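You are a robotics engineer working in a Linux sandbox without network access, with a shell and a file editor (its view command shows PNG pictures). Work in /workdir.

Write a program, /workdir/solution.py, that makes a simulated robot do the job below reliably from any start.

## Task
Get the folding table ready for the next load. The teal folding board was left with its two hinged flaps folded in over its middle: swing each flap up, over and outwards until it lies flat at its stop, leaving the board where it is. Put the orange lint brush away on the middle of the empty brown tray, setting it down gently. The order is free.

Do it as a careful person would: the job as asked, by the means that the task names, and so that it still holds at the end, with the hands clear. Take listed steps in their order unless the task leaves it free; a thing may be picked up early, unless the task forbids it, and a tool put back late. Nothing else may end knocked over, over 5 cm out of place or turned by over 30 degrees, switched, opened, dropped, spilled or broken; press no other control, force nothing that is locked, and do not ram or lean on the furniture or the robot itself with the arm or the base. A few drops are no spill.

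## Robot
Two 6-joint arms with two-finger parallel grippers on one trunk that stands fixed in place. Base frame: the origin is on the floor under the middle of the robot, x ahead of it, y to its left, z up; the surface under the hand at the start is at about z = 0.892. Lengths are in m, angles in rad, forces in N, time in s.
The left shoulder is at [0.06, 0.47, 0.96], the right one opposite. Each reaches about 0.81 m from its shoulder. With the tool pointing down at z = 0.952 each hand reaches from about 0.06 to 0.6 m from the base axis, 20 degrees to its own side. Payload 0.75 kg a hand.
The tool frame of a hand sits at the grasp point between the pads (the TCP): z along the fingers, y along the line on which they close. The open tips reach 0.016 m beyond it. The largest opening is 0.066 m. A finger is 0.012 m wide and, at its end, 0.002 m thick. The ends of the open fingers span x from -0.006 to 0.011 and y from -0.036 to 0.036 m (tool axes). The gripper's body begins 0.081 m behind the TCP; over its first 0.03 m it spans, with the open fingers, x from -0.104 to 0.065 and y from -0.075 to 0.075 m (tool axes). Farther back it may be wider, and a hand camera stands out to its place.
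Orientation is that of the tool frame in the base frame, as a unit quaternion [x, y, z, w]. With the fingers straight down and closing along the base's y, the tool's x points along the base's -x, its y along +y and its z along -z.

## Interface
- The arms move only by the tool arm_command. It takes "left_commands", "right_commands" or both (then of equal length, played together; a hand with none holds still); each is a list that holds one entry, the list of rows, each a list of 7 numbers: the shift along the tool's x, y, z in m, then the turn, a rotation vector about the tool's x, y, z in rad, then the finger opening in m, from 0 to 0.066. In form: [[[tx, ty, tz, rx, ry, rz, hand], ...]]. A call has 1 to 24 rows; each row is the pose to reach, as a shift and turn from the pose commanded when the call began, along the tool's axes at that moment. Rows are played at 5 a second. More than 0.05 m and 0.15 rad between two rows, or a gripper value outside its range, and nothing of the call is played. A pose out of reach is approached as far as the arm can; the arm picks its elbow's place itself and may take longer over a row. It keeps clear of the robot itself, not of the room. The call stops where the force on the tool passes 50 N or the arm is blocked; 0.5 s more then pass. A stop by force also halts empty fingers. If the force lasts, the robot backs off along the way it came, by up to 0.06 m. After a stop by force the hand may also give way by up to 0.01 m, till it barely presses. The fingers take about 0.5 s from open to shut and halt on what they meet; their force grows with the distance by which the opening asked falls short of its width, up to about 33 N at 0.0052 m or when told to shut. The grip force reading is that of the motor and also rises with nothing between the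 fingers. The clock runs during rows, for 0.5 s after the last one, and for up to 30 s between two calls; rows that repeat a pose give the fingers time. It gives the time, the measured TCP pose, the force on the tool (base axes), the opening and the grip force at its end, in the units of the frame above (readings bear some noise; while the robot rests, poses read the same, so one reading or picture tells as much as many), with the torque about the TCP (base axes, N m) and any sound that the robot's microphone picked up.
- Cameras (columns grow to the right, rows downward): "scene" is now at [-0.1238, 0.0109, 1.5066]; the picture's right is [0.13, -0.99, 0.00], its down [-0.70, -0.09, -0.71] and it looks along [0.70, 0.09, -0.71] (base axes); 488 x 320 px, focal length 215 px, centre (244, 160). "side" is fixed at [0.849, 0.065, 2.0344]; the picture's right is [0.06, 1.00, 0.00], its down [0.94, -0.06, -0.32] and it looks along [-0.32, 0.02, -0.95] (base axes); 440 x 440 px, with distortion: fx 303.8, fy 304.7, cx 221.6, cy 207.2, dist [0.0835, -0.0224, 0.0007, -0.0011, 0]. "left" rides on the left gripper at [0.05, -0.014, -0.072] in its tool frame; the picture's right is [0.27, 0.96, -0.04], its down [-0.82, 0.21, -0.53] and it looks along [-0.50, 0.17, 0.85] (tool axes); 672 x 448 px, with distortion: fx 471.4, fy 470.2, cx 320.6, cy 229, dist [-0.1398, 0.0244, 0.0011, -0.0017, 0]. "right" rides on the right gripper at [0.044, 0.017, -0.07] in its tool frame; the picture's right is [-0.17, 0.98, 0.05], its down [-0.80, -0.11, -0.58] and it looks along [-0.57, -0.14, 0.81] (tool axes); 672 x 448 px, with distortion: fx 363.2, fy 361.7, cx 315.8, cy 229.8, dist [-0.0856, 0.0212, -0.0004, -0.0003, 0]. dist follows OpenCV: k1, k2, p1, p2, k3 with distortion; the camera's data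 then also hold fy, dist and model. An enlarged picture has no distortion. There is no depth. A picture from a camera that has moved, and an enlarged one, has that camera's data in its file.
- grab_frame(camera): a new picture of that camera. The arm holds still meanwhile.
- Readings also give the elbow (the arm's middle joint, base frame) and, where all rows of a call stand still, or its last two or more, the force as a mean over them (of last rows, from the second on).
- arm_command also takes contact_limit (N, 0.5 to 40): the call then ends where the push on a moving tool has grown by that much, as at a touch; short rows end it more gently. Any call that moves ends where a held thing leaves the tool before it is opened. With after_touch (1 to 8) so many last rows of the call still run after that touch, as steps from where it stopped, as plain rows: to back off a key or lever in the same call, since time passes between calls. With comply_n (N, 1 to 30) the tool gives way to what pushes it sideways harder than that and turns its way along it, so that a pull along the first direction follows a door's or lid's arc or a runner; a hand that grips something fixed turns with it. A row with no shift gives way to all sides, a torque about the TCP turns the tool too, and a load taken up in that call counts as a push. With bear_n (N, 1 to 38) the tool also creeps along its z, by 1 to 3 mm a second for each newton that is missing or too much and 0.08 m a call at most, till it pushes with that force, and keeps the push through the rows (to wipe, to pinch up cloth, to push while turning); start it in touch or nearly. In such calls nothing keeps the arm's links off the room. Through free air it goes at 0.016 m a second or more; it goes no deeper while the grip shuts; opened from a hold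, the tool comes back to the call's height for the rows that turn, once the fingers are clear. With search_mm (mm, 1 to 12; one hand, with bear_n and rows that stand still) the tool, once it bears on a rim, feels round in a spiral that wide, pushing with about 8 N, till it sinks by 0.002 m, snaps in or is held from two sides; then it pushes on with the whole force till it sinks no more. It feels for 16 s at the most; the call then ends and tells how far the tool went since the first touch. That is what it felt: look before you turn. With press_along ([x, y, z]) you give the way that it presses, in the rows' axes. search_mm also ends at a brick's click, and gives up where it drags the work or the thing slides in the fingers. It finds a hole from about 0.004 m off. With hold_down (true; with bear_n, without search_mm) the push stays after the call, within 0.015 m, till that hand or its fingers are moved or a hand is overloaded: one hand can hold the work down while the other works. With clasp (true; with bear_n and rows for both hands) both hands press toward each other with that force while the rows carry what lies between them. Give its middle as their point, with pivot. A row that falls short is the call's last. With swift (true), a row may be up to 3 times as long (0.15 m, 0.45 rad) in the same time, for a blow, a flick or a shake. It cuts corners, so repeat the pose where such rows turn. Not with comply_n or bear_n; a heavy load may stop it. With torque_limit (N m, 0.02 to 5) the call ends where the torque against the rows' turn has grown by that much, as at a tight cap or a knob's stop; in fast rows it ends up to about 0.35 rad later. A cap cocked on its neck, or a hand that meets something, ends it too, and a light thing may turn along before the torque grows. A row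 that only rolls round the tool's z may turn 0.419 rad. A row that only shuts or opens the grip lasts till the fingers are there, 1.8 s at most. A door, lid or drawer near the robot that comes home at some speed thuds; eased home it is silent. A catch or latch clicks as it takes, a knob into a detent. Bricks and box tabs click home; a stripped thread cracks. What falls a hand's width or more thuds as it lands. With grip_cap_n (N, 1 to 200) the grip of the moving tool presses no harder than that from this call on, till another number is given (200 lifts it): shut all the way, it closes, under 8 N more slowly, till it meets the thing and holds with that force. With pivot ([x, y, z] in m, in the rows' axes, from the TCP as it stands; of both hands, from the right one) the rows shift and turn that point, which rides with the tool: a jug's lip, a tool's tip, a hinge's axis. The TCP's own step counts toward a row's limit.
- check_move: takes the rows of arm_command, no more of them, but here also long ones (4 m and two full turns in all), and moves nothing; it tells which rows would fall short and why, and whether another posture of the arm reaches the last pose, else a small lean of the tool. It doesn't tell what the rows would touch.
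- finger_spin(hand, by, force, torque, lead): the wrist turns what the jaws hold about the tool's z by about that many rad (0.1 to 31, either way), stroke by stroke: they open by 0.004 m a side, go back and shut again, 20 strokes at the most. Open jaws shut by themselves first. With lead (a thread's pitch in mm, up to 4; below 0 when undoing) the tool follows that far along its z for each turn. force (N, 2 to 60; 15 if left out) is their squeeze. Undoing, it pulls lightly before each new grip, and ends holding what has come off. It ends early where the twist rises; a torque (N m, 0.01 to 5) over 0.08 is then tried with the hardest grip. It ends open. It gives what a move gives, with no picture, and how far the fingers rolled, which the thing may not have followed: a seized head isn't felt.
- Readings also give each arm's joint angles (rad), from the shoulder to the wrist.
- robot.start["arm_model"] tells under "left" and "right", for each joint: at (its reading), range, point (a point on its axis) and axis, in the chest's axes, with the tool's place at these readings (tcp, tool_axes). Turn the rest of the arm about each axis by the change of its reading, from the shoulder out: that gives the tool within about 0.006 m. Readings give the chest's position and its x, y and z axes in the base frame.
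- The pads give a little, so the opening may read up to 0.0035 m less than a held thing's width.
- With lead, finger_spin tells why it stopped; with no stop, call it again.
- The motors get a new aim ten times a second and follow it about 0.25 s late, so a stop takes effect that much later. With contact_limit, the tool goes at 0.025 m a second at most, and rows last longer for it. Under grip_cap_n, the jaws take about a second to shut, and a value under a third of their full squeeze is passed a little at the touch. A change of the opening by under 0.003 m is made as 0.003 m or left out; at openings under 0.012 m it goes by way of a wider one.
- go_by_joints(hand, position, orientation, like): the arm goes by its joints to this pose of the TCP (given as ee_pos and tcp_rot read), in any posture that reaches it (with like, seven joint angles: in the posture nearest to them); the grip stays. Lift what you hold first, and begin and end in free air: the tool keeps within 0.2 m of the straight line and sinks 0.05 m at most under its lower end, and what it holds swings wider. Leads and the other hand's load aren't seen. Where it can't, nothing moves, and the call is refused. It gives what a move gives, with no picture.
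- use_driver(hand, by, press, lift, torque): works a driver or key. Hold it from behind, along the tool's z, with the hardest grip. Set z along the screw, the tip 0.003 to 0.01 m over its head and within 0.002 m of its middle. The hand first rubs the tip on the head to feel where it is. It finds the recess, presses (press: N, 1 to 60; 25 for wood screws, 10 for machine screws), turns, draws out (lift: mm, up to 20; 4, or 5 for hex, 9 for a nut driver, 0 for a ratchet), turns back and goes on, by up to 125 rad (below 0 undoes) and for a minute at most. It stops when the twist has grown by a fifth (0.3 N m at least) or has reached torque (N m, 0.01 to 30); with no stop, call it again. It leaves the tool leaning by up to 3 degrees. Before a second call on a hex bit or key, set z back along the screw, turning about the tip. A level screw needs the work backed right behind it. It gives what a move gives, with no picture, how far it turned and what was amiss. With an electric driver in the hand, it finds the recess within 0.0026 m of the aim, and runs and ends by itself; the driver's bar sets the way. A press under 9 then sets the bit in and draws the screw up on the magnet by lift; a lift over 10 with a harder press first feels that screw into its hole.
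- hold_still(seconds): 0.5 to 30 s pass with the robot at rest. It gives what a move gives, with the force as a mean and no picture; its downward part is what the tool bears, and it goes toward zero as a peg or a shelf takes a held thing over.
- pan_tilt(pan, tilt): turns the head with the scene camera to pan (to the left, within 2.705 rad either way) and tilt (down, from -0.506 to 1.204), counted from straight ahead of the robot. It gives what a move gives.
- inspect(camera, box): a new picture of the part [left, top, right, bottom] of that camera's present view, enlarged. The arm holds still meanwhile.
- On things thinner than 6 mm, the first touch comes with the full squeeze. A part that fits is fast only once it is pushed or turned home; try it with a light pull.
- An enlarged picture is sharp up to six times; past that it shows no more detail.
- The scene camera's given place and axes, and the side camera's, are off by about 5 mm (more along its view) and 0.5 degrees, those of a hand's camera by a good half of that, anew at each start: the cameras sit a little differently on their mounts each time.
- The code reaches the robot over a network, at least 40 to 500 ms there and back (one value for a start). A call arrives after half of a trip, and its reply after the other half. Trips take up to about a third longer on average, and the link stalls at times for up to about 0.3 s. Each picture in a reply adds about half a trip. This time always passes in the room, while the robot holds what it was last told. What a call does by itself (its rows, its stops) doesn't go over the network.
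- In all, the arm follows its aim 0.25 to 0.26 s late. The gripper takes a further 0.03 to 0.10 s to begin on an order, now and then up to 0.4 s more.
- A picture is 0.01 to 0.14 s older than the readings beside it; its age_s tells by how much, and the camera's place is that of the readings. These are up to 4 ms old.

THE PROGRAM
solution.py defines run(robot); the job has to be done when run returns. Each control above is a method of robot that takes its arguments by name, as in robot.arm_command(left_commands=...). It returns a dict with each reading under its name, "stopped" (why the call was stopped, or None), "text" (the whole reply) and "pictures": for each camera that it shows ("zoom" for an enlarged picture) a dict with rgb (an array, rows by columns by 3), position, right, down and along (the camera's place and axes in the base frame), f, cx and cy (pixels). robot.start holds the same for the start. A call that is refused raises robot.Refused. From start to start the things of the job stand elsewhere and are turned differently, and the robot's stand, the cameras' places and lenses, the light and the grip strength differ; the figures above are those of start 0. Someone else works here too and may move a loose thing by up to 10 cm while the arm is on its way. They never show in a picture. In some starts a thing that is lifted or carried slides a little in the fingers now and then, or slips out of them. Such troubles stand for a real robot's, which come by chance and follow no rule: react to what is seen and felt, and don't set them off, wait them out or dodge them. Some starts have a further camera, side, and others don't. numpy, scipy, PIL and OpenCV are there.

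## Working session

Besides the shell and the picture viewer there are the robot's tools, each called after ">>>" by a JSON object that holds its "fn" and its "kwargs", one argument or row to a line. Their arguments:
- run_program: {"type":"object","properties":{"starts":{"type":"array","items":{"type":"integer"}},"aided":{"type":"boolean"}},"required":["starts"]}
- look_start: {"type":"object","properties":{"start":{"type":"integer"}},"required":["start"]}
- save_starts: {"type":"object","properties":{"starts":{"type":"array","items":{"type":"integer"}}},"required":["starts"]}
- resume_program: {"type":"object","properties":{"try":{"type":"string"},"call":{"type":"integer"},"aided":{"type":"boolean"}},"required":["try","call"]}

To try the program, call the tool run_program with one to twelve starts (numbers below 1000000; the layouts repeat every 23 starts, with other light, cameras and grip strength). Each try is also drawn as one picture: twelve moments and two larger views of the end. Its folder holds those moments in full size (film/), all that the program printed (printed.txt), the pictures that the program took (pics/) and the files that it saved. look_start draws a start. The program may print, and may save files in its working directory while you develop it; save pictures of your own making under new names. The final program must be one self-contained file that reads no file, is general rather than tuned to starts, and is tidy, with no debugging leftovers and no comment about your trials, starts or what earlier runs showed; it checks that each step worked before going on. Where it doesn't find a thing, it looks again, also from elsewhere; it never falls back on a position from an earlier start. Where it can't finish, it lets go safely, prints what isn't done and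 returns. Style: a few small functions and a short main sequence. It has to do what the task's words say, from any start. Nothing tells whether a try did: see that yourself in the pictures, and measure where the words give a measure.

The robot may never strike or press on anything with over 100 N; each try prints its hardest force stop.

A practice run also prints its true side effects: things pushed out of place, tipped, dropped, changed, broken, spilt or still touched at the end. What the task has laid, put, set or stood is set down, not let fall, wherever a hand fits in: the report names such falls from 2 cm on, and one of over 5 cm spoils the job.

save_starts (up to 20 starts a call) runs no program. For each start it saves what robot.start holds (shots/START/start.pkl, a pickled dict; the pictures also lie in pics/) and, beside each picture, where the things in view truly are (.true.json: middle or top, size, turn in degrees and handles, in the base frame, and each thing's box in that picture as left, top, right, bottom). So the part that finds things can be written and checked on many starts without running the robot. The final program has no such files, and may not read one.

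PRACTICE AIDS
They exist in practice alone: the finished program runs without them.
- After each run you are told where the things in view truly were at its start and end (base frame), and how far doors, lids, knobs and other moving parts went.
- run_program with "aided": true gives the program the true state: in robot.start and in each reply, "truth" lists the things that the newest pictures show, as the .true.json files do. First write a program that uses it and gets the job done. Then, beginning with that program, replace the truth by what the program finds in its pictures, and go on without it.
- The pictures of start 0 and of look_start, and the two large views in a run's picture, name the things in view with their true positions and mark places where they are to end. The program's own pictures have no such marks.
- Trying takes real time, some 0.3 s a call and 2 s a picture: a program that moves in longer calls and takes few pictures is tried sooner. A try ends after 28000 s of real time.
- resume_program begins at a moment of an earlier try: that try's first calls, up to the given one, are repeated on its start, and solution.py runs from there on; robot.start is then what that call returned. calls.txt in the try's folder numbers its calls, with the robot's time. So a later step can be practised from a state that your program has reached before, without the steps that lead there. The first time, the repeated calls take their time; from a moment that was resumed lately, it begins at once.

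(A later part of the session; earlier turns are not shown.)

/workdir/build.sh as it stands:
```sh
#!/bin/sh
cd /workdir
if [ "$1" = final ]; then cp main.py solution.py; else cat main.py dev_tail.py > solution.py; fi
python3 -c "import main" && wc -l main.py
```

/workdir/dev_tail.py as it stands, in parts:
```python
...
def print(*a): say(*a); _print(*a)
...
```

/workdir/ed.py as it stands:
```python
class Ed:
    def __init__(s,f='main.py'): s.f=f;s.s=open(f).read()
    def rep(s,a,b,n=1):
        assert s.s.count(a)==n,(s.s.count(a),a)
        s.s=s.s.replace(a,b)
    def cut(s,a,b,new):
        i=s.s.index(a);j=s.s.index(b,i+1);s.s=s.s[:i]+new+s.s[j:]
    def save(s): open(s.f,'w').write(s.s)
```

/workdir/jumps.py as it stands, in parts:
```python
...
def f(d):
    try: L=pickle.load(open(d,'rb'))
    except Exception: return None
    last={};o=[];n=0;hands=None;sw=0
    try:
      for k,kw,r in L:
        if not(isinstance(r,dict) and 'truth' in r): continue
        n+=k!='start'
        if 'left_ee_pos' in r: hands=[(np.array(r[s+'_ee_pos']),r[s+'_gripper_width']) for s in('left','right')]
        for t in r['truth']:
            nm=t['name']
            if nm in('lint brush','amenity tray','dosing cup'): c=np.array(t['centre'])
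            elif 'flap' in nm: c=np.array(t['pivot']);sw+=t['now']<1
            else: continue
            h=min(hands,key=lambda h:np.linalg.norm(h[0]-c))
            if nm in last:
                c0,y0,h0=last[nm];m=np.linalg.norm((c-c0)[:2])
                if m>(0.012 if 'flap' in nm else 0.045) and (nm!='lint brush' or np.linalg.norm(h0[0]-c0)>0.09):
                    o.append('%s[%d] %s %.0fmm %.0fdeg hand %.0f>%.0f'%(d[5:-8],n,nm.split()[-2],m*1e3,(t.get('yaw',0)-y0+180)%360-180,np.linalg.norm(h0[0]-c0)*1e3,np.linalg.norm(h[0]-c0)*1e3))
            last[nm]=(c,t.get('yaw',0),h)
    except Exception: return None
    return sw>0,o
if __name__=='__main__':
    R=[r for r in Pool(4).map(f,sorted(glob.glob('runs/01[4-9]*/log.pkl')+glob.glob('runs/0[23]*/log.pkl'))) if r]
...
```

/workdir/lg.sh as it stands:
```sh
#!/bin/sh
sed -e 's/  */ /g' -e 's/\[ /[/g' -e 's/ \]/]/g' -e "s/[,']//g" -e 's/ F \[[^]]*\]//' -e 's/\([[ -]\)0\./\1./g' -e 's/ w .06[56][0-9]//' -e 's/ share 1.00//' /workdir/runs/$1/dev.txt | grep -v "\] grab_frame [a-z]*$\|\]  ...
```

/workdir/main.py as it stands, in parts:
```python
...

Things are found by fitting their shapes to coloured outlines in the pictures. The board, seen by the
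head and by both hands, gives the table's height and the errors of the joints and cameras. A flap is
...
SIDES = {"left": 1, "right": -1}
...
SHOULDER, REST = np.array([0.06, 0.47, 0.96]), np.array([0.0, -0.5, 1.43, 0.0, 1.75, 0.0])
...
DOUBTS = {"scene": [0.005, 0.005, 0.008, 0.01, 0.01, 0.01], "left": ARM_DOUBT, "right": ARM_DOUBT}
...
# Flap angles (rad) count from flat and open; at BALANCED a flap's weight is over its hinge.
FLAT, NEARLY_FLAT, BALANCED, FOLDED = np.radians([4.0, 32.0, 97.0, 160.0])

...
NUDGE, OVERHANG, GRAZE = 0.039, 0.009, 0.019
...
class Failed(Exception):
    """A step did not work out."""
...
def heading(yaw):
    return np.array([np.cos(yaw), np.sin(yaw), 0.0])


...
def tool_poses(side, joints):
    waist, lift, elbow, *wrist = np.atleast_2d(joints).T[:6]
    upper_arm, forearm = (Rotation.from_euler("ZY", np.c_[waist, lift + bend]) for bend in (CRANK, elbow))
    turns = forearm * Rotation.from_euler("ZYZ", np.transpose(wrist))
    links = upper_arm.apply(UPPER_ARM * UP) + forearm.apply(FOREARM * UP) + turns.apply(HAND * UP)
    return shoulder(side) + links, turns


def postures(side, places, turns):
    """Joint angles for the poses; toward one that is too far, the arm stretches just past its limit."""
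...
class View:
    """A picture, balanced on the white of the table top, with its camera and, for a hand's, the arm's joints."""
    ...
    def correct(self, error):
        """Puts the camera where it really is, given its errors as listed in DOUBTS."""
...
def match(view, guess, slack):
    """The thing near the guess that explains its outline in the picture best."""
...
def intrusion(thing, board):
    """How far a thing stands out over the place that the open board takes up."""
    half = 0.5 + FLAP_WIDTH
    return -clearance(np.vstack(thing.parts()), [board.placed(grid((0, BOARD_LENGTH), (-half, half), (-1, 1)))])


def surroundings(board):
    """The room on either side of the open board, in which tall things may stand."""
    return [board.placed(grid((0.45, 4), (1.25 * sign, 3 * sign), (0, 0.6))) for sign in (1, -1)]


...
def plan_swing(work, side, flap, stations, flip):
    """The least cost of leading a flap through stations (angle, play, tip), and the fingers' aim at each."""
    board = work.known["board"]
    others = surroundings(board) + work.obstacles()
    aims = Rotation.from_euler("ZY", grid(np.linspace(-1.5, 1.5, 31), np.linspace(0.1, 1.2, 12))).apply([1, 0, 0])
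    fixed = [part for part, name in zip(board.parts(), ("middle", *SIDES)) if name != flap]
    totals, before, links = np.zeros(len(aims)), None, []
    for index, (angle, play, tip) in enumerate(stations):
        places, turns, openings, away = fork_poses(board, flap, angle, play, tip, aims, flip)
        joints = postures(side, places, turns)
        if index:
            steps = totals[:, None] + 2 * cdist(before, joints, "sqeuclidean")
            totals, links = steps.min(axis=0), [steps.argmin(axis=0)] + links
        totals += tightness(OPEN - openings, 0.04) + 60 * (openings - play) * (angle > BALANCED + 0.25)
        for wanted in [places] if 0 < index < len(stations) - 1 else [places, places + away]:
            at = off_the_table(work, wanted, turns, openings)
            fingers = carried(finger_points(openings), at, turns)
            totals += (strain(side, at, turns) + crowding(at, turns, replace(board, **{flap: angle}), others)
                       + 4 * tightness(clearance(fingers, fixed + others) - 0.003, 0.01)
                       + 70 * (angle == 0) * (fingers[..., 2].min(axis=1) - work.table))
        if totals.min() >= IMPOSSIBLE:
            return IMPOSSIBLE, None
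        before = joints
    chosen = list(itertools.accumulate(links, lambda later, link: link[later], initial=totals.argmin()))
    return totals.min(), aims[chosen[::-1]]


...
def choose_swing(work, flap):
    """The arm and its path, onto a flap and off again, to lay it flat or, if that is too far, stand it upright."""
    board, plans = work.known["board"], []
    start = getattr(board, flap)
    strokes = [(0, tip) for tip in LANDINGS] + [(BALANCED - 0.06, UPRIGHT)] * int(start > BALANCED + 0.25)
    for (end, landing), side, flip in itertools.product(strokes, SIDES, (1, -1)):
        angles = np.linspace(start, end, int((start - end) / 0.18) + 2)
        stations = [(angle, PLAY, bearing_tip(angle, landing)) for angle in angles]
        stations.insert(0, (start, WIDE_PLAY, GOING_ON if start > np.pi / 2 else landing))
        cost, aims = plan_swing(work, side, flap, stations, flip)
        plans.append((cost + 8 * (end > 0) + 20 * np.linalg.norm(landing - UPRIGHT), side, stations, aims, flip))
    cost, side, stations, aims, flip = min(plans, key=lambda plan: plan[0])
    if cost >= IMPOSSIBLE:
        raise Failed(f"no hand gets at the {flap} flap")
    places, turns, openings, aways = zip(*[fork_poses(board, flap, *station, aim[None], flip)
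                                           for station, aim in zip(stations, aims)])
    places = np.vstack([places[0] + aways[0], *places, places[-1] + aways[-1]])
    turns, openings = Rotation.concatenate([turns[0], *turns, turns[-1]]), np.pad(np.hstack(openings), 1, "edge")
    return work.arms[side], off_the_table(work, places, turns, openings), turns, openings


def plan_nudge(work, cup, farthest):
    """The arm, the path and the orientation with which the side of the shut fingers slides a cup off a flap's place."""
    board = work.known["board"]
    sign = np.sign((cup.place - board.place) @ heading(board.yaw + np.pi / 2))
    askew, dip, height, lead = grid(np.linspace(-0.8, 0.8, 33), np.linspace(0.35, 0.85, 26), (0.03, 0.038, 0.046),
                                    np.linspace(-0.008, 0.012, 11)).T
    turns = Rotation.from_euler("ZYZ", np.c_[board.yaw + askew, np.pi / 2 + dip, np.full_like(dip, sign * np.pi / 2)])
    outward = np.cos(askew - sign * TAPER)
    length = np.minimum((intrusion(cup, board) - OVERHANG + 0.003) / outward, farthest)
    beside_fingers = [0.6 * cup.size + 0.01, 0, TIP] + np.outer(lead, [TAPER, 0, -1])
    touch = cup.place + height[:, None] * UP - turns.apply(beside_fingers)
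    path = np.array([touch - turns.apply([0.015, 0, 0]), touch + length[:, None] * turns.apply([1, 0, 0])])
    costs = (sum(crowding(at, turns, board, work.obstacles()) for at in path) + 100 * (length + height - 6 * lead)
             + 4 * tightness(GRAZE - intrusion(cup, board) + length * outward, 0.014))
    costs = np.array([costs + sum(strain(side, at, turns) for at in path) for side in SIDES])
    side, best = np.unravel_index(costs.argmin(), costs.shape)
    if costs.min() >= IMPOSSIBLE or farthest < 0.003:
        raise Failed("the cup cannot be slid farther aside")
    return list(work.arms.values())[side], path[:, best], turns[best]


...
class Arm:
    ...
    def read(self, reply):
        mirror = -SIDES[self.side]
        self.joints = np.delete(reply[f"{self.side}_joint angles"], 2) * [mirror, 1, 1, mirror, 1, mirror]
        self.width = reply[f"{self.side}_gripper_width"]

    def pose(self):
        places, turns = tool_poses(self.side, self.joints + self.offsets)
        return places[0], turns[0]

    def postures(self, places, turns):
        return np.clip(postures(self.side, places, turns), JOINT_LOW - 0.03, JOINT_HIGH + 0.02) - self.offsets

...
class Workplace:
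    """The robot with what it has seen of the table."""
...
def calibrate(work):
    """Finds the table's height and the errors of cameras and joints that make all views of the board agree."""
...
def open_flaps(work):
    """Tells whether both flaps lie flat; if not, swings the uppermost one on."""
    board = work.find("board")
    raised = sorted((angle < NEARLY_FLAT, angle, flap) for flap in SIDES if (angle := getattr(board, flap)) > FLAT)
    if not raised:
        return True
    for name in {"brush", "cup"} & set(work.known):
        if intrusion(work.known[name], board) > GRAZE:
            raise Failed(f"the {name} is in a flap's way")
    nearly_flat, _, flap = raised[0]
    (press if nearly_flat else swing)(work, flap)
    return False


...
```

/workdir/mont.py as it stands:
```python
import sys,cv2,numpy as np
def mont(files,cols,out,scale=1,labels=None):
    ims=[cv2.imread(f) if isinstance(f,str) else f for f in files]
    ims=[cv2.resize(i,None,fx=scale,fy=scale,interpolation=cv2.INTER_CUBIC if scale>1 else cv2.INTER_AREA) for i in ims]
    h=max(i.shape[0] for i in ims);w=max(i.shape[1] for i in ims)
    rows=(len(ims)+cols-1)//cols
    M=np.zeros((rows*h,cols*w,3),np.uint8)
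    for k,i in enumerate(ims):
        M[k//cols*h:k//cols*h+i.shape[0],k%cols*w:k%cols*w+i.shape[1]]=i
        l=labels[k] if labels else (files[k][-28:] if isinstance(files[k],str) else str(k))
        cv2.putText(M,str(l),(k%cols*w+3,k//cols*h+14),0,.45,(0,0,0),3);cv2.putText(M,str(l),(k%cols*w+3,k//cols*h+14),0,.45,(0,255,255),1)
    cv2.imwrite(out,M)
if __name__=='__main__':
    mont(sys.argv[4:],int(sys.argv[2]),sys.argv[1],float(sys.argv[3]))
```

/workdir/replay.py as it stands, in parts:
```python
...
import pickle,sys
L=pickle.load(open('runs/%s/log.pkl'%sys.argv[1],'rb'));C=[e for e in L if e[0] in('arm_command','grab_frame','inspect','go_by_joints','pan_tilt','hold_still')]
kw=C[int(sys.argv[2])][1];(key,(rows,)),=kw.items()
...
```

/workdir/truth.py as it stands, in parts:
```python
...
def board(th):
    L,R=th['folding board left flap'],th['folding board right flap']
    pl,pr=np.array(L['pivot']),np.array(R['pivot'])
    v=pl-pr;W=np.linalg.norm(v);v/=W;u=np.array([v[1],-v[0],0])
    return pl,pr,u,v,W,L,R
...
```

View /workdir/runs/041_start834820/film.png

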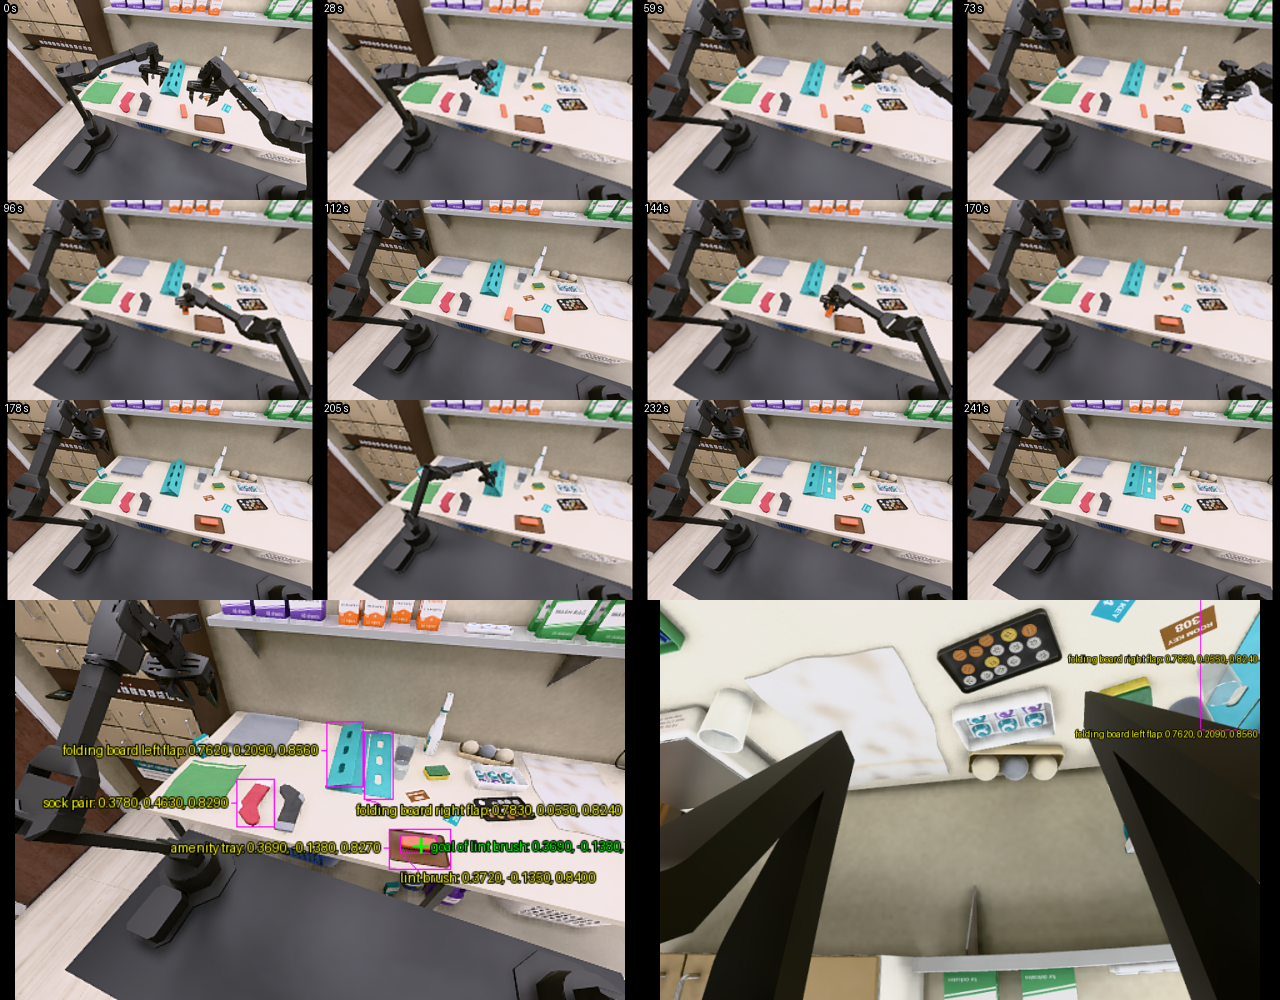

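```bash
cd /workdir && for d in runs/0[23]*/dev.txt; do grep -q "ROOM.*intr" $d && echo -n "$(( $(echo $d | sed 's/.*start//;s/\/.*//') % 23 )):$(grep ROOM $d | tail -1 | sed 's/.*intr //') "; done | tr ' ' '\n' | grep -v ":-0.0[1-9]" | sort -n | tr '\n' ' '; cat runs/041_start834820/printed.txt
```

```text
0:-0.0002 0:-0.0013 0:0.0025 0:0.0045 2:-0.1111 4:-0.1053 9:-0.0009 9:0.0021 9:0.0329 10:0.0053 10:0.0180 11:-0.1238 12:0.0085 12:0.0087 12:0.0089 14:-0.0029 14:-0.0058 14:-0.0061 17:-0.1042 Trouble: the right arm fell short (stopped in row 1 (right hand): the held thing left the tool; the commanded pose is now the measured one).
Trouble: the cup is in a flap's way.
Trouble: the cup is in a flap's way.
Trouble: the cup is in a flap's way.
Not done: the flaps of the folding board do not both lie flat.
```

```bash
cd /workdir && for d in runs/01[89]*/dev.txt runs/0[23]*/dev.txt; do n=$(( $(echo $d | sed 's/.*start//;s/\/.*//') % 23 )); if [ $n = 9 -o $n = 10 -o $n = 18 ]; then echo "== $d $n"; ./lg.sh $(echo $d | cut -d/ -f2) | grep "ROOM\|nudge\|dosing\|cup" | sed 's/.*(dosing/(dosing/;s/ yaw .0//;s/\[\[.*//' | cut -c1-150; fi; done
```

```text
== runs/019_start33/dev.txt 10
(dosing ([.729 -.051 .842] 145.0 0))
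PLAN nudge cup [.7225 -.0546 .8091] size .0472 intr .0366 right [.6822 -.017 .8622] [.7127 -.0616 .8622] len .039 [34. 120. -90.] 
(dosing ([.758 -.076 .842] 153.0 0))
(dosing ([.758 -.077 .842] 153.0 0))
ROOM False cup [.7225 -.0546 .8091] size .0472 intr .0366
Trouble: the cup cannot be slid farther aside.
Trouble: the cup cannot be slid farther aside.
(dosing ([.758 -.082 .842] 155.0 0))
== runs/019_start41/dev.txt 18
(dosing ([.672 -.095 .833] 56.0 0))
PLAN nudge cup [.6711 -.0878 .8012] size .0451 intr .0153 right [.6399 -.0426 .8341] [.655 -.0671 .8341] len .014 [32. 135. -90.] 
(dosing ([.685 -.105 .833] 58.0 0))
(dosing ([.686 -.105 .833] 58.0 0))
ROOM False cup [.6711 -.0878 .8012] size .0451 intr .0153
ROOM True cup [.6856 -.0984 .8012] size .0455 intr .0058
(dosing ([.686 -.106 .833] 58.0 0))
(dosing ([.686 -.108 .833] 58.0 0))
== runs/020_start32/dev.txt 9
(dosing ([.716 -.135 .908] 122.0 0))
PLAN nudge cup [.7195 -.1268 .8754] size .0468 intr .0329 right [.6894 -.0796 .916] [.7153 -.1257 .916] len .038 [29. 130. -90.] 
(dosing ([.742 -.16 .908] 136.0 0))
ROOM False cup [.7195 -.1268 .8754] size .0468 intr .0329
Trouble: the cup cannot be slid farther aside.
Trouble: the cup cannot be slid farther aside.
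(dosing ([.742 -.165 .908] 134.0 0))
(dosing ([.742 -.166 .908] 134.0 0))
== runs/022_start55/dev.txt 9
(dosing ([.716 -.135 .908] 122.0 0))
PLAN nudge cup [.727 -.1283 .8747] size .0463 intr .0319 right [.6993 -.0801 .923] [.7216 -.1247 .923] len .035 [27. 126. -90.] 
(dosing ([.74 -.169 .908] 125.0 0))
(dosing ([.741 -.169 .908] 125.0 0))
ROOM False cup [.727 -.1283 .8747] size .0463 intr .0319
ROOM True cup [.754 -.163 .8747] size .0477 intr -.0009
== runs/023_start56/dev.txt 10
(dosing ([.729 -.051 .842] 145.0 0))
PLAN nudge cup [.7214 -.052 .8098] size .0455 intr .0353 right [.6815 -.0153 .8626] [.712 -.0599 .8626] len .039 [34. 119. -90.] 
(dosing ([.756 -.075 .849] 147.0 19))
(dosing ([.748 -.067 .842] 148.0 0))
ROOM False cup [.7214 -.052 .8098] size .0455 intr .0353
PLAN nudge cup [.7416 -.0684 .8098] size .0458 intr .0190 right [.6965 -.0379 .8655] [.7134 -.0602 .8655] len .013 [37. 119. -90.] 
(dosing ([.756 -.073 .847] 148.0 11))
(dosing ([.751 -.069 .842] 148.0 0))
ROOM False cup [.7416 -.0684 .8098] size .0458 intr .0190
PLAN nudge cup [.7448 -.0704 .8098] size .0472 intr .0180 right [.6976 -.0417 .8652] [.7132 -.0602 .8652] len .009 [40. 118. -90.] 
(dosing ([.756 -.074 .844] 150.0 3))
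(dosing ([.754 -.072 .842] 150.0 0))
ROOM False cup [.7448 -.0704 .8098] size .0472 intr .0180
(dosing ([.755 -.077 .842] 149.0 0))
(dosing ([.753 -.086 .842] 151.0 0))
(dosing ([.753 -.087 .842] 151.0 0))
== runs/026_start64/dev.txt 18
(dosing ([.672 -.095 .833] 56.0 0))
ROOM True
(dosing ([.671 -.126 .833] 50.0 0))
== runs/027_start78/dev.txt 9
(dosing ([.716 -.135 .908] 122.0 0))
PLAN nudge cup [.7251 -.1282 .8765] size .0459 intr .0312 right [.6975 -.0802 .9249] [.7193 -.1238 .9249] len .034 [27. 126. -90.] 
(dosing ([.74 -.165 .908] 126.0 0))
ROOM False cup [.7251 -.1282 .8765] size .0459 intr .0312
ROOM True cup [.7499 -.1577 .8765] size .0452 intr .0021
== runs/027_start79/dev.txt 10
(dosing ([.729 -.051 .842] 145.0 0))
PLAN nudge cup [.724 -.0525 .8091] size .0427 intr .0331 right [.6839 -.0186 .8629] [.7144 -.0631 .8629] len .039 [34. 119. -90.] 
(dosing ([.758 -.078 .842] 154.0 0))
ROOM False cup [.724 -.0525 .8091] size .0427 intr .0331
ROOM True cup [.7525 -.0799 .8091] size .0419 intr .0053
(dosing ([.758 -.079 .842] 154.0 0))
(dosing ([.758 -.083 .842] 152.0 0))
```

```bash
cd /workdir && cat > t_shift.py <<'E'
import glob,re,numpy as np,collections
R=collections.defaultdict(list)
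for d in sorted(glob.glob('runs/019*/dev.txt')+glob.glob('runs/0[23]*/dev.txt')):
    t=open(d).read();n=int(d.split('start')[1].split('/')[0])%23
    if 'PLAN swing left' not in t: continue
    B=lambda s:np.array([float(x) for x in re.findall(r'match board \[ *(\S+) +(\S+) .*?yaw (\S+)',s)[-1]])
    a,b=B(t.split('PLAN swing right')[0]),B(t.split('PLAN swing left')[0]);p=re.findall(r'PLAN swing right (\w)\S\S/(\S):(\S+)',t)
    R[n,' '.join(x[0]+x[1] for x in p)].append('%.0f,%.0f(%s)'%((b[0]-a[0])*1e3,(b[1]-a[1]+0.15*np.radians(b[2]-a[2]))*1e3,p[-1][2]))
for k in sorted(R,key=lambda k:k[::-1]): print(*k,':',*R[k])
E
python3 t_shift.py
```

```text
5 lE : 1,3(6.8) 0,3(6.8) 0,3(6.0) 1,1(5.9) 1,6(6.1) 0,3(6.1)
10 lE : 1,-1(8.8) 7,11(9.0)
15 lE : 1,1(7.8) 2,6(7.9)
18 lE : 1,5(9.1) 3,-3(8.6)
2 lE re : 0,10(3.8)
10 lE re : 2,4(2.9)
5 l^ lE : 1,1(7.8)
1 l^ re : 1,5(3.0) 1,11(3.0) -0,5(3.1)
2 l^ re : -1,7(7.8) 0,11(4.1)
4 l^ re : 0,2(2.5) 3,9(6.2) 1,2(2.7)
7 l^ re : 4,3(2.5) 4,3(2.4) 0,1(2.4)
8 l^ re : -0,1(2.9) -0,1(2.8)
9 l^ re : 0,1(2.2) 2,2(5.5) 1,1(2.2)
11 l^ re : 3,4(2.4) 0,1(2.5)
14 l^ re : 1,5(3.0) 1,1(3.1) 1,6(6.5) -0,1(2.3)
15 l^ re : 2,-1(5.7)
17 l^ re : 3,3(2.5) 0,1(2.5) 1,1(2.6)
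19 l^ re : 3,4(2.9) 4,4(3.0) 1,1(3.1)
8 l^ re re : -1,4(5.4) -1,4(8.6)
0 le : -0,2(3.6) 1,11(3.3) -1,13(3.4) -0,14(3.4) -0,2(3.3)
12 le : 2,20(5.7) 2,16(6.0) -0,16(6.6) 3,18(5.3)
13 le : -1,6(3.5) -0,9(3.5)
16 le : 3,17(8.3) 3,16(8.9)
3 re : 4,16(4.1) 4,19(3.7) 3,12(3.7) 1,8(3.7)
6 re : 2,11(3.9) -0,1(7.7) 2,14(3.8) -0,1(3.8)
```

```bash
cd /workdir && python3 - <<'E'
from ed import Ed
e=Ed('main.py')
e.rep("FLAT, NEARLY_FLAT, BALANCED, FOLDED = np.radians([4.0, 32.0, 97.0, 160.0])","FLAT, NEARLY_FLAT, BALANCED, LEANING_IN, FOLDED = np.radians([4.0, 32.0, 97.0, 111.0, 160.0])")
e.rep("(angle > BALANCED + 0.25)","(angle > LEANING_IN)")
e.rep("int(start > BALANCED + 0.25)","int(start > LEANING_IN)")
e.rep('''def surroundings(board):''','''def flank(thing, board):
    """1 for a thing on the board's left, -1 for one on its right."""
    return np.sign((thing.place - board.place) @ heading(board.yaw + np.pi / 2))


def surroundings(board):''')
e.rep("sign = np.sign((cup.place - board.place) @ heading(board.yaw + np.pi / 2))","sign = flank(cup, board)")
e.rep('''    for name in {"brush", "cup"} & set(work.known):
        if intrusion(work.known[name], board) > GRAZE:
            raise Failed(f"the {name} is in a flap's way")
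    nearly_flat, _, flap = raised[0]
''','''    nearly_flat, angle, flap = raised[0]
    for thing in filter(None, map(work.known.get, ("brush", "cup"))):
        if angle > LEANING_IN and flank(thing, board) == SIDES[flap] and intrusion(thing, board) > GRAZE:
            raise Failed(f"the {thing.name} is in the {flap} flap's way")
''')
e.save()
E
./build.sh; cat runs/041_start834820/calls.txt | sed -n '84,106p' | tr '\n' ';'
```

```text
948 main.py
84 174.7 s grab_frame;85 175.8 s inspect;86 177.2 s inspect;87 177.9 s grab_frame;88 179.0 s inspect;89 188.1 s arm_command;90 191.7 s arm_command;91 193.7 s arm_command;92 194.2 s grab_frame;93 195.4 s inspect;94 198.8 s arm_command;95 201.2 s arm_command;96 205.0 s arm_command;97 208.8 s arm_command;98 212.8 s arm_command;99 215.8 s arm_command;100 219.8 s arm_command;101 223.8 s arm_command;102 226.8 s arm_command;103 229.0 s go_by_joints;104 229.5 s grab_frame;105 230.9 s inspect;106 232.2 s grab_frame;
```

>>> {"fn": "run_program", "kwargs": {
  "starts": [834820],
  "aided": true
}}

```text
start 834820: the program ran to its end; ended at 262 s after 107 calls; force stops 0; side effects: none; picture: runs/042_start834820/film.png
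truly, at the start (base frame, m): folding board right flap middle [0.765, 0.163, 0.871], turned to 140.8 degrees (shut 0.0, open 160.0); folding board left flap middle [0.76, 0.222, 0.856], turned to 160.0 degrees (shut 0.0, open 160.0); lint brush middle [0.408, 0.037, 0.837], turned -159.0 degrees; amenity tray middle [0.369, -0.138, 0.827], turned -80.0 degrees; sock pair middle [0.385, 0.323, 0.829]; sock pair middle [0.378, 0.463, 0.829]; room key card middle [0.615, -0.123, 0.821], turned -57.0 degrees; room key card middle [0.553, -0.253, 0.821], turned -20.0 degrees
truly, at the end (base frame, m): folding board right flap middle [0.78, 0.06, 0.824], turned to -0.0 degrees (shut 0.0, open 160.0); folding board left flap middle [0.751, 0.32, 0.824], turned to -0.0 degrees (shut 0.0, open 160.0); lint brush middle [0.375, -0.137, 0.84], turned 100.0 degrees; amenity tray middle [0.369, -0.138, 0.827], turned -80.0 degrees; sock pair middle [0.378, 0.463, 0.829]; sock pair middle [0.379, 0.322, 0.829]
truly, parts that move: folding board right flap turns from 0 (shut) to 160 (open) degrees: 140.8 at the start, -0 to 140.8 on the way, -0 at the end; folding board left flap turns from 0 (shut) to 160 (open) degrees: 160 at the start, -0 to 160 on the way, -0 at the end
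   [80] t=181.1 arm_command ['heard: thud']
```

```bash
cd /workdir && ./lg.sh 042_start834820 | grep -v "match" | sed -n '/^CAL/p;/PLAN swing right/,/PLAN swing left/p' | cut -c1-250; ./lg.sh 034_start81 | grep -v match | sed -n '/^CAL/p;/PLAN swing right/,/PLAN swing left/p' | cut -c1-170
```

```text
CAL board [.5287 .1789 .8208] yaw 4.7 size .1503 flaps 159.4 140.6 cost 21.4 {scene: array([2.9 .  -2.9 -2.2 3.  -5.7]) left: array([-1.4 2.3 .5 8.  -1.5 .9 -36.  18.2 -53.1]) right: array([-5.  2.7 2.8 -2.2 4.4 1.8 4.1 21.4 -106.])}
PLAN swing right l+1/e:5.7 l+1/E:6.5 l+1/^:2.2 l-1/^:4.4 yaw/dip -91/40 -85/52 -56/63 -5/57 1/40 -10/46 -10/46 open 51 tips [. . .]
 [69] t=149 l [.541 .252 1.03] err [-.9 .6 .4]
 [70] t=151 l [.541 .252 .98] err [-1. -.2 -.7]
 [73] t=156 l [.544 .206 .921] err [.2 2.5 .3] w .0293
 [74] t=158 l [.545 .184 .904] err [1.8 -.2 .] w .0293
 [75] t=162 l [.557 .154 .924] err [.7 .3 -2.8] w .0178 (right (126.3 [.768 .124]))
 [76] t=167 l [.555 .102 .945] err [.8 -.4 1.2] w .0240 (right (95.3 [.768 .124]))
 [77] t=170 l [.559 .053 .906] err [-.8 -1.6 .6] w .0363 (right (53.7 [.768 .124]))
 [78] t=173 l [.559 .028 .869] err [-2.6 -1.4 .4] w .0394 (right (26.7 [.768 .125])) (left (160.0 [.756 .274]))
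 [79] t=177 l [.56 .019 .85] err [-2.9 -2.9 -1.1] w .0466 (right (9.7 [.768 .125])) (left (160.0 [.757 .274])) (dosing ([.703 -.019 .851] 133.0 0))
 [80] t=181.1 arm_command [heard: thud]
 [80] t=181 l [.536 .022 .85] err [. .2 -2.] w .0466 (right (-.0 [.768 .125]))
 [81] t=184 l [.474 .056 1.004] err [.5 -1. -3.4]
PLAN swing left l+1/e:9.5 l-1/e:10.6 l+1/E:11.0 l-1/E:12.5 yaw/dip 47/40 47/34 36/46 19/46 7/46 7/46 19/46 19/46 open 52 tips [. . .]
CAL board [.5301 .1809 .8202] yaw 4.5 size .1505 flaps 159.7 140.5 cost 30.4 {scene: array([-.8 -.4 -8.8 -.1 -2.8 4.8]) left: array([1.3 -2.4 -5.1 13.5 1.6 -1.5 -34.  18.
PLAN swing right l+1/e:5.3 l+1/E:6.1 l+1/^:1.8 l-1/^:3.9 yaw/dip -90/40 -85/52 -56/63 -4/57 1/40 -10/46 -10/46 open 51 tips [. . .]
 [69] t=132 l [.542 .253 1.031] err [-.1 -.1 -1.1]
 [70] t=134 l [.542 .253 .981] err [.2 .8 -1.3]
 [73] t=138 l [.545 .207 .922] err [-.7 .5 -1.1] w .0291
 [74] t=140 l [.547 .186 .904] err [.9 .3 .2] w .0291
 [75] t=144 l [.559 .155 .924] err [-.8 .7 -3.6] w .0171 (right (125.6 [.768 .124]))
 [76] t=148 l [.556 .103 .944] err [.3 .7 .2] w .0230 (right (94.4 [.768 .124]))
 [77] t=151 l [.56 .055 .905] err [-.8 -.9 .1] w .0361 (right (53.1 [.768 .124]))
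 [78] t=154 l [.56 .03 .868] err [-1.1 -1.6 .] w .0392 (right (22.5 [.766 .129])) (left (160.0 [.758 .278]))
 [79] t=158 l [.561 .021 .849] err [-1.5 -1.2 -1.9] w .0459 (right (8.6 [.768 .137])) (left (160.0 [.764 .287]))
 [80] t=162 l [.536 .024 .849] err [.6 -.4 -2.1] w .0456 (right (-.0 [.768 .137]))
 [81] t=165 l [.475 .057 1.004] err [-1.5 -.9 -2.]
PLAN swing left l-1/e:8.2 l+1/e:9.4 l-1/E:9.7 l-1/s:10.8 yaw/dip 50/34 50/34 44/52 -7/69 -53/63 -48/46 -42/46 -42/46 open 61 tips [. . .]
```

```bash
cd /workdir && cat > solution.py <<'E'
def run(robot):
    print([(x['now'], x['pivot']) for x in robot.grab_frame(camera='left')['truth'] if 'flap' in x['name']])
E
```

```text
(no output)
```

>>> {"fn": "resume_program", "kwargs": {
  "try": "041_start834820",
  "call": 98,
  "aided": true
}}

```text
start 834820: the program ran to its end; ended at 214 s after 1 calls; force stops 0; side effects: the hand isn't clear of folder right; picture: runs/043_start834820/film.png
truly, at the start (base frame, m): folding board right flap middle [0.765, 0.163, 0.871], turned to 140.8 degrees (shut 0.0, open 160.0); folding board left flap middle [0.76, 0.222, 0.856], turned to 160.0 degrees (shut 0.0, open 160.0); lint brush middle [0.408, 0.037, 0.837], turned -159.0 degrees; amenity tray middle [0.369, -0.138, 0.827], turned -80.0 degrees; sock pair middle [0.385, 0.323, 0.829]; sock pair middle [0.378, 0.463, 0.829]; room key card middle [0.615, -0.123, 0.821], turned -57.0 degrees; room key card middle [0.553, -0.253, 0.821], turned -20.0 degrees
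truly, at the end (base frame, m): folding board right flap middle [0.782, 0.063, 0.859], turned to 37.1 degrees (shut 0.0, open 160.0); folding board left flap middle [0.762, 0.209, 0.856], turned to 160.0 degrees (shut 0.0, open 160.0); lint brush middle [0.372, -0.135, 0.84], turned 101.0 degrees; amenity tray middle [0.369, -0.138, 0.827], turned -80.0 degrees; dosing cup middle [0.703, -0.014, 0.851], turned 136.0 degrees; room key card middle [0.615, -0.123, 0.821], turned -57.0 degrees; folding board middle [0.765, 0.185, 0.823], turned 97.0 degrees; detergent beaker middle [0.814, -0.038, 0.876], turned 148.0 degrees; room key card middle [0.553, -0.253, 0.821], turned -20.0 degrees; sponge middle [0.764, -0.184, 0.836]; sock pair middle [0.385, 0.323, 0.829]; quarter coin middle [0.655, -0.356, 0.825], turned 42.0 degrees; spray bottle middle [0.947, -0.151, 0.949], turned 176.0 degrees; quarter coin middle [0.627, -0.373, 0.825], turned 122.0 degrees; laundry token middle [0.602, -0.382, 0.825], turned -159.0 degrees
truly, parts that move: folding board right flap turns from 0 (shut) to 160 (open) degrees: 140.8 at the start, 37.1 to 140.9 on the way, 37.1 at the end; folding board left flap turns from 0 (shut) to 160 (open) degrees: 160 at the start, 160 to 160 on the way, 160 at the end
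[(37.1, [0.775, 0.111, 0.83]), (160.0, [0.756, 0.259, 0.83])]
```

>>> {"fn": "resume_program", "kwargs": {
  "try": "041_start834820",
  "call": 95,
  "aided": true
}}

```text
start 834820: the program ran to its end; ended at 202 s after 1 calls; force stops 0; side effects: folder right is still touched; picture: runs/044_start834820/film.png
truly, at the start (base frame, m): folding board right flap middle [0.765, 0.163, 0.871], turned to 140.8 degrees (shut 0.0, open 160.0); folding board left flap middle [0.76, 0.222, 0.856], turned to 160.0 degrees (shut 0.0, open 160.0); lint brush middle [0.408, 0.037, 0.837], turned -159.0 degrees; amenity tray middle [0.369, -0.138, 0.827], turned -80.0 degrees; sock pair middle [0.385, 0.323, 0.829]; sock pair middle [0.378, 0.463, 0.829]; room key card middle [0.615, -0.123, 0.821], turned -57.0 degrees; room key card middle [0.553, -0.253, 0.821], turned -20.0 degrees
truly, at the end (base frame, m): folding board right flap middle [0.77, 0.151, 0.871], turned to 140.9 degrees (shut 0.0, open 160.0); folding board left flap middle [0.762, 0.21, 0.856], turned to 160.0 degrees (shut 0.0, open 160.0); lint brush middle [0.372, -0.135, 0.84], turned 101.0 degrees; amenity tray middle [0.369, -0.138, 0.827], turned -80.0 degrees; sock pair middle [0.385, 0.323, 0.829]; folding board middle [0.765, 0.186, 0.823], turned 97.0 degrees; dosing cup middle [0.703, -0.014, 0.851], turned 136.0 degrees; room key card middle [0.615, -0.123, 0.821], turned -57.0 degrees; sock pair middle [0.378, 0.463, 0.829]; detergent beaker middle [0.814, -0.038, 0.876], turned 148.0 degrees; sponge middle [0.764, -0.184, 0.836]; room key card middle [0.553, -0.253, 0.821], turned -20.0 degrees
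truly, parts that move: folding board right flap turns from 0 (shut) to 160 (open) degrees: 140.8 at the start, 140.8 to 140.9 on the way, 140.9 at the end; folding board left flap turns from 0 (shut) to 160 (open) degrees: 160 at the start, 160 to 160 on the way, 160 at the end
[(140.9, [0.775, 0.112, 0.83]), (160.0, [0.756, 0.26, 0.83])]
```

```bash
cd /workdir && ./build.sh && ls runs/044_start834820/pics | head; ls runs/041_start834820/pics | head -30 | tr '\n' ' '; python3 - <<'E'
import glob,cv2
from mont import mont
f=[x for x in sorted(glob.glob('runs/044_start834820/pics/*left*.png'))][-1:]+sorted(glob.glob('runs/043_start834820/pics/*left*.png'))[-1:]
print(f);mont([cv2.imread(x) for x in f],2,'v/p.png',0.9,['after going on','37 deg'])
E
```

```text
948 main.py
122_left.json
122_left.png
000_left.json 000_left.png 000_right.json 000_right.png 000_scene.json 000_scene.png 000_side.json 000_side.png 006_scene.json 006_scene.png 007_zoom.json 007_zoom.png 008_zoom.json 008_zoom.png 011_left.json 011_left.png 013_left.json 013_left.png 016_left.json 016_left.png 024_right.json 024_right.png 027_right.json 027_right.png 029_right.json 029_right.png 033_scene.json 033_scene.png 034_zoom.json 034_zoom.png ['runs/044_start834820/pics/122_left.png', 'runs/043_start834820/pics/126_left.png']
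```

View /workdir/v/p.png

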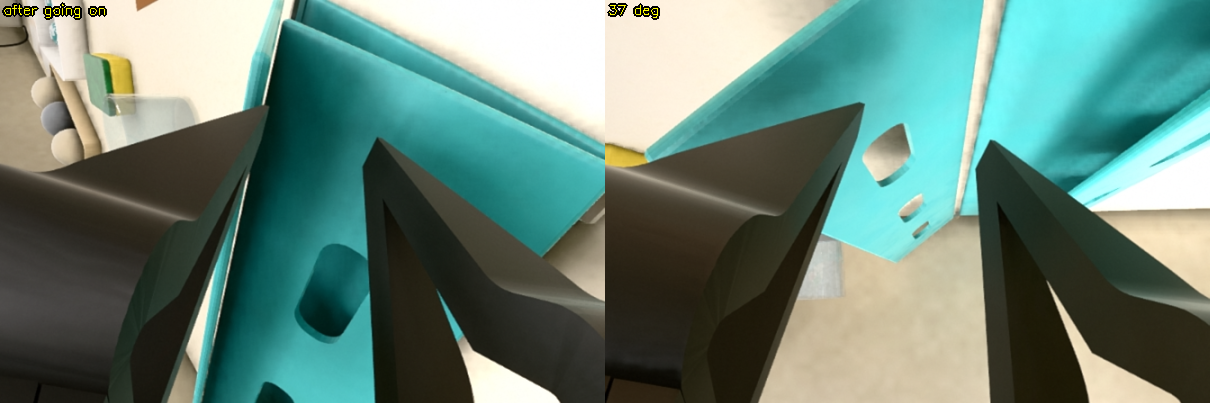

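```bash
cd /workdir && cat runs/041_start834820/pics/011_left.json | tr -d ' \n' | cut -c1-600; echo; ls runs/041_start834820/pics/*.png | sed 's/.*\///;s/.png//' | tr '\n' ' '
```

```text
{"position":[0.3568,0.2561,1.0969],"right":[-0.2466,0.8438,-0.4765],"down":[0.5326,0.5289,0.6607],"along":[0.8096,-0.0909,-0.5799],"f":408.1,"cx":327.3,"cy":228.8,"fy":407.4,"dist":[-0.0775,0.0291,0.0001,-0.001,0],"model":"radial","age_s":0.034}

000_left 000_right 000_scene 000_side 006_scene 007_zoom 008_zoom 011_left 013_left 016_left 024_right 027_right 029_right 033_scene 034_zoom 035_scene 036_zoom 042_right 045_right 052_right 055_right 057_right 064_scene 065_zoom 066_scene 067_zoom 073_right 075_right 082_right 085_right 089_scene 090_zoom 091_right 101_scene 102_zoom 103_scene 104_zoom 105_scene 106_zoom 107_zoom 108_scene 109_zoom 114_scene 115_zoom 129_scene 130_zoom 131_scene 132_zoom 133_scene 134_zoom 135_scene 136_zoom 137_scene 138_zoom 
```

```bash
cd /workdir && cat > unaid.py <<'E'
"""replays the calibration of an unaided try from its saved pictures; the camera mounts come from a logged try of the same start"""
import json,glob,pickle,sys,numpy as np,cv2,main
from main import *
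np.set_printoptions(precision=1,suppress=True,linewidth=200)
def load(f):
    p=json.load(open(f[:-3]+'json'));p['rgb']=cv2.imread(f)[:,:,::-1].copy();return p
def replay(run,logged):
    L=pickle.load(open('runs/%s/log.pkl'%logged,'rb'))
    class R: start=L[0][2]
    w=Workplace(R);mount={}
    ax=lambda p:Rotation.from_matrix(np.array([p['right'],p['down'],p['along']]).T)
    for k,kw,r in L:
        if k=='grab_frame' and kw['camera'] in SIDES and kw['camera'] not in mount:
            c=kw['camera'];w.arms[c].read(r);pl,t=w.arms[c].pose();p=r['pictures'][c];mount[c]=(t.inv().apply(p['position']-pl),t.inv()*ax(p))
    F=iter([f for f in sorted(glob.glob('runs/%s/pics/*.png'%run)) if '/000_' not in f])
    def nxt(camera,box=None):
        p=load(next(F))
        if camera in SIDES:
            t=ax(p)*mount[camera][1].inv();w.arms[camera].joints=postures(camera,p['position']-t.apply(mount[camera][0]),t)[0]
        return {'pictures':{camera:p}}
    R.grab_frame=R.inspect=staticmethod(nxt)
    for a in w.arms.values(): a.move=a.rest=lambda *a,**k:None
    V=[];ov=w.view
    def view(*a): V.append(ov(*a));return V[-1]
    w.view=view;calibrate(w);return w,V,L
if __name__=='__main__':
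    FIT=[];of=main.fit
    def f(*a): FIT.append(of(*a));return FIT[-1]
    main.fit=f
    w,V,L=replay(*sys.argv[1:3]);b=w.known['board'];print(b.place*1e3,np.degrees([b.yaw,b.left,b.right]),b.size,FIT[-1][1:])
    old=[e for e in L if e[0]=='cal'][0]
    for c in DOUBTS: print(c,w.errors[c]*1e3,'| rerun',old[1][c]*1e3)
    for n in sys.argv[3:]:
        v=View('scene',load('runs/%s/pics/%s.png'%(sys.argv[1],n)),w.whites['scene'],None).correct(w.errors['scene']);m=match(v,b,0.015);print(n,m.place*1e3,np.degrees([m.yaw,m.left,m.right]),m.size)
E
python3 unaid.py 041_start834820 042_start834820 109_zoom 115_zoom
```

```text
Traceback (most recent call last):
  File "/workdir/unaid.py", line 30, in <module>
    w,V,L=replay(*sys.argv[1:3]);b=w.known['board'];print(b.place*1e3,np.degrees([b.yaw,b.left,b.right]),b.size,FIT[-1][1:])
          ~~~~~~^^^^^^^^^^^^^^^^
  File "/workdir/unaid.py", line 14, in replay
    c=kw['camera'];w.arms[c].read(r);pl,t=w.arms[c].pose();p=r['pictures'][c];mount[c]=(t.inv().apply(p['position']-pl),t.inv()*ax(p))
                   ~~~~~~~~~~~~~~^^^
  File "/workdir/main.py", line 586, in read
    self.joints = np.delete(reply[f"{self.side}_joint angles"], 2) * [mirror, 1, 1, mirror, 1, mirror]
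                            ~~~~~^^^^^^^^^^^^^^^^^^^^^^^^^^^^^
KeyError: 'left_joint angles'
```

```bash
cd /workdir && python3 - <<'E'
from ed import Ed
e=Ed('unaid.py')
e.rep("c=kw['camera'];w.arms[c].read(r);","c=kw['camera'];")
e.rep("    for k,kw,r in L:\n","    for k,kw,r in L:\n        if k in('arm_command','go_by_joints'): [a.read(r) for a in w.arms.values()]\n")
e.save()
E
python3 unaid.py 041_start834820 042_start834820 109_zoom 115_zoom
```

```text
[531.2 180.1 818.5] [  4.7 159.2 140.6] 0.15148671576886966 (np.float64(24.91667023237026), np.float64(0.9951986032300305))
scene [ 2.4  0.5 -6.1 -1.3  2.7 -4.9] | rerun [ 2.9  0.  -2.9 -2.2  3.  -5.7]
left [ -1.1   2.6  -0.8  11.1   2.1  -0.  -35.5  16.6 -49.8] | rerun [ -1.4   2.3   0.5   8.   -1.5   0.9 -36.   18.2 -53.1]
right [  -5.1    2.6    3.2   -2.6    5.9    1.     3.3   20.7 -105.5] | rerun [  -5.     2.7    2.8   -2.2    4.4    1.8    4.1   21.4 -106. ]
109_zoom [531.3 180.3 818.5] [  4.6 159.8 140.9] 0.15147521402096048
115_zoom [531.3 180.3 818.5] [  4.6 159.9 140.9] 0.15149668259960872
```

```bash
cd /workdir && grep -l "commanded pose is now" runs/0[12]*/dev.txt runs/03*/dev.txt; python3 - <<'E'
import pickle,glob,numpy as np
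for d in sorted(glob.glob('runs/0[123]*/dev.txt')):
    if 'commanded pose is now' not in open(d).read(): continue
    L=pickle.load(open(d[:-7]+'log.pkl','rb'));prev=None;other=None;n=0
    for k,kw,r in L:
        if k=='arm_command':
            if r['stopped']:
                other='left' if 'right_commands' in kw else 'right';n=0;print(d[5:-8],r['stopped'][:60],other,prev[other+'_ee_pos'],'->',r[other+'_ee_pos'])
            prev=r
E
./lg.sh 022_start55 | grep -A9 "PLAN swing right" | grep -v match | head -8 | cut -c1-150
```

```text
runs/012_start9/dev.txt
runs/013_start17/dev.txt
runs/022_start51/dev.txt
runs/022_start55/dev.txt
runs/027_start75/dev.txt
012_start9 stopped in row 1 (right hand): the held thing left the tool; left [0.304, 0.4697, 1.2479] -> [0.304, 0.4697, 1.2479]
013_start17 stopped in row 4 (left hand): the held thing left the tool;  right [0.3031, -0.4699, 1.2445] -> [0.303, -0.47, 1.2444]
022_start51 stopped in row 5 (left hand): the held thing left the tool;  right [0.3032, -0.4694, 1.248] -> [0.3032, -0.4691, 1.2481]
022_start51 stopped in row 8 (left hand): the held thing left the tool;  right [0.3032, -0.4691, 1.2481] -> [0.3032, -0.4691, 1.2481]
022_start51 stopped in row 7 (left hand): the held thing left the tool;  right [0.3032, -0.4691, 1.2481] -> [0.3032, -0.4691, 1.2481]
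022_start55 stopped in row 5 (right hand): the held thing left the tool; left [0.3043, 0.4698, 1.2482] -> [0.3043, 0.4699, 1.2481]
027_start75 stopped in row 8 (right hand): the held thing left the tool; left [0.304, 0.4698, 1.2481] -> [0.304, 0.4699, 1.248]
PLAN swing right l+1/^:2.2 l-1/^:2.8 r+1/e:17.7 r+1/E:18.5 yaw/dip -84/40 -67/46 -38/46 -38/40 open 32 tips [121. 125. 150.]
 [105] t=177 l [.576 .168 1.102] err [3.5 -.1 -2.6]
 [106] t=179 l [.576 .168 1.052] err [4.5 -.3 -6.4]
 [109] t=183 l [.579 .123 .993] err [2.6 -.9 -4.4] w .0298
 [110] t=185 l [.581 .1 .975] err [4. . -1.8] w .0298
 [111] t=189 l [.586 .065 .998] err [4. -. -3.6] w .0179 (right (125.8 [.827 -.012]))
 [112] t=193 l [.574 .008 1.021] err [3.3 . -5.6] w .0332 (right (95.8 [.827 -.012]))
 [113] t=198 l [.551 .01 1.047] err [4.7 -1.4 -5.2] w .0332 (right (95.3 [.827 -.012]))
```

```bash
cd /workdir && python3 - <<'E'
from unaid import *
w,V,L=replay('041_start834820','042_start834820')
w.overview=View('scene',load('runs/041_start834820/pics/108_scene.png'),w.whites['scene'],None).correct(w.errors['scene'])
w.known['board']=match(View('scene',load('runs/041_start834820/pics/109_zoom.png'),w.whites['scene'],None).correct(w.errors['scene']),w.known['board'],0.015)
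arm,places,turns,_=choose_swing(w,'right')
ax=lambda p:Rotation.from_matrix(np.array([p['right'],p['down'],p['along']]).T)
p0=load('runs/041_start834820/pics/016_left.png');(pl,),t=tool_poses('left',arm.joints);m=(t[0].inv().apply(p0['position']-pl),t[0].inv()*ax(p0))
p=load('runs/044_start834820/pics/122_left.png');t=ax(p)*m[1].inv();arm.joints=postures('left',p['position']-t.apply(m[0]),t)[0]
print('read minus planned after going on, mm',(arm.pose()[0]-places[1])*1e3,'REST',tool_poses('left',REST)[0]*1e3)
print([r['left_ee_pos'] for k,kw,r in L if k=='go_by_joints'][3])
E
```

```text
read minus planned after going on, mm [ 3.1  4.  -2. ] REST [[ 297.9  470.  1252.3]]
[0.3031, 0.4699, 1.2444]
```

```bash
cd /workdir && cat > solution.py <<'E'
def run(robot):
    print(robot.start['left_ee_pos'], robot.start['left_joint angles'])
    print([(x['now'], x['pivot']) for x in robot.grab_frame(camera='left')['truth'] if 'flap' in x['name']])
E
```

```text
(no output)
```

>>> {"fn": "resume_program", "kwargs": {
  "try": "041_start834820",
  "call": 94,
  "aided": true
}}

```text
start 834820: the program ran to its end; ended at 200 s after 1 calls; force stops 0; side effects: none; picture: runs/045_start834820/film.png
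truly, at the start (base frame, m): folding board right flap middle [0.765, 0.163, 0.871], turned to 140.8 degrees (shut 0.0, open 160.0); folding board left flap middle [0.76, 0.222, 0.856], turned to 160.0 degrees (shut 0.0, open 160.0); lint brush middle [0.408, 0.037, 0.837], turned -159.0 degrees; amenity tray middle [0.369, -0.138, 0.827], turned -80.0 degrees; sock pair middle [0.385, 0.323, 0.829]; sock pair middle [0.378, 0.463, 0.829]; room key card middle [0.615, -0.123, 0.821], turned -57.0 degrees; room key card middle [0.553, -0.253, 0.821], turned -20.0 degrees
truly, at the end (base frame, m): folding board right flap middle [0.765, 0.163, 0.871], turned to 140.8 degrees (shut 0.0, open 160.0); folding board left flap middle [0.76, 0.222, 0.856], turned to 160.0 degrees (shut 0.0, open 160.0); lint brush middle [0.372, -0.135, 0.84], turned 101.0 degrees; amenity tray middle [0.369, -0.138, 0.827], turned -80.0 degrees; sock pair middle [0.385, 0.323, 0.829]; folding board middle [0.762, 0.198, 0.823], turned 94.0 degrees; dosing cup middle [0.703, -0.014, 0.851], turned 136.0 degrees; sock pair middle [0.378, 0.463, 0.829]; room key card middle [0.615, -0.123, 0.821], turned -57.0 degrees; detergent beaker middle [0.814, -0.038, 0.876], turned 148.0 degrees
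truly, parts that move: folding board right flap turns from 0 (shut) to 160 (open) degrees: 140.8 at the start, 140.8 to 140.8 on the way, 140.8 at the end; folding board left flap turns from 0 (shut) to 160 (open) degrees: 160 at the start, 160 to 160 on the way, 160 at the end
[0.5442, 0.2095, 0.9053] [0.234, 0.604, 0.0, 1.426, 0.946, 1.056, -0.225]
[(140.8, [0.768, 0.124, 0.83]), (160.0, [0.756, 0.273, 0.83])]
```

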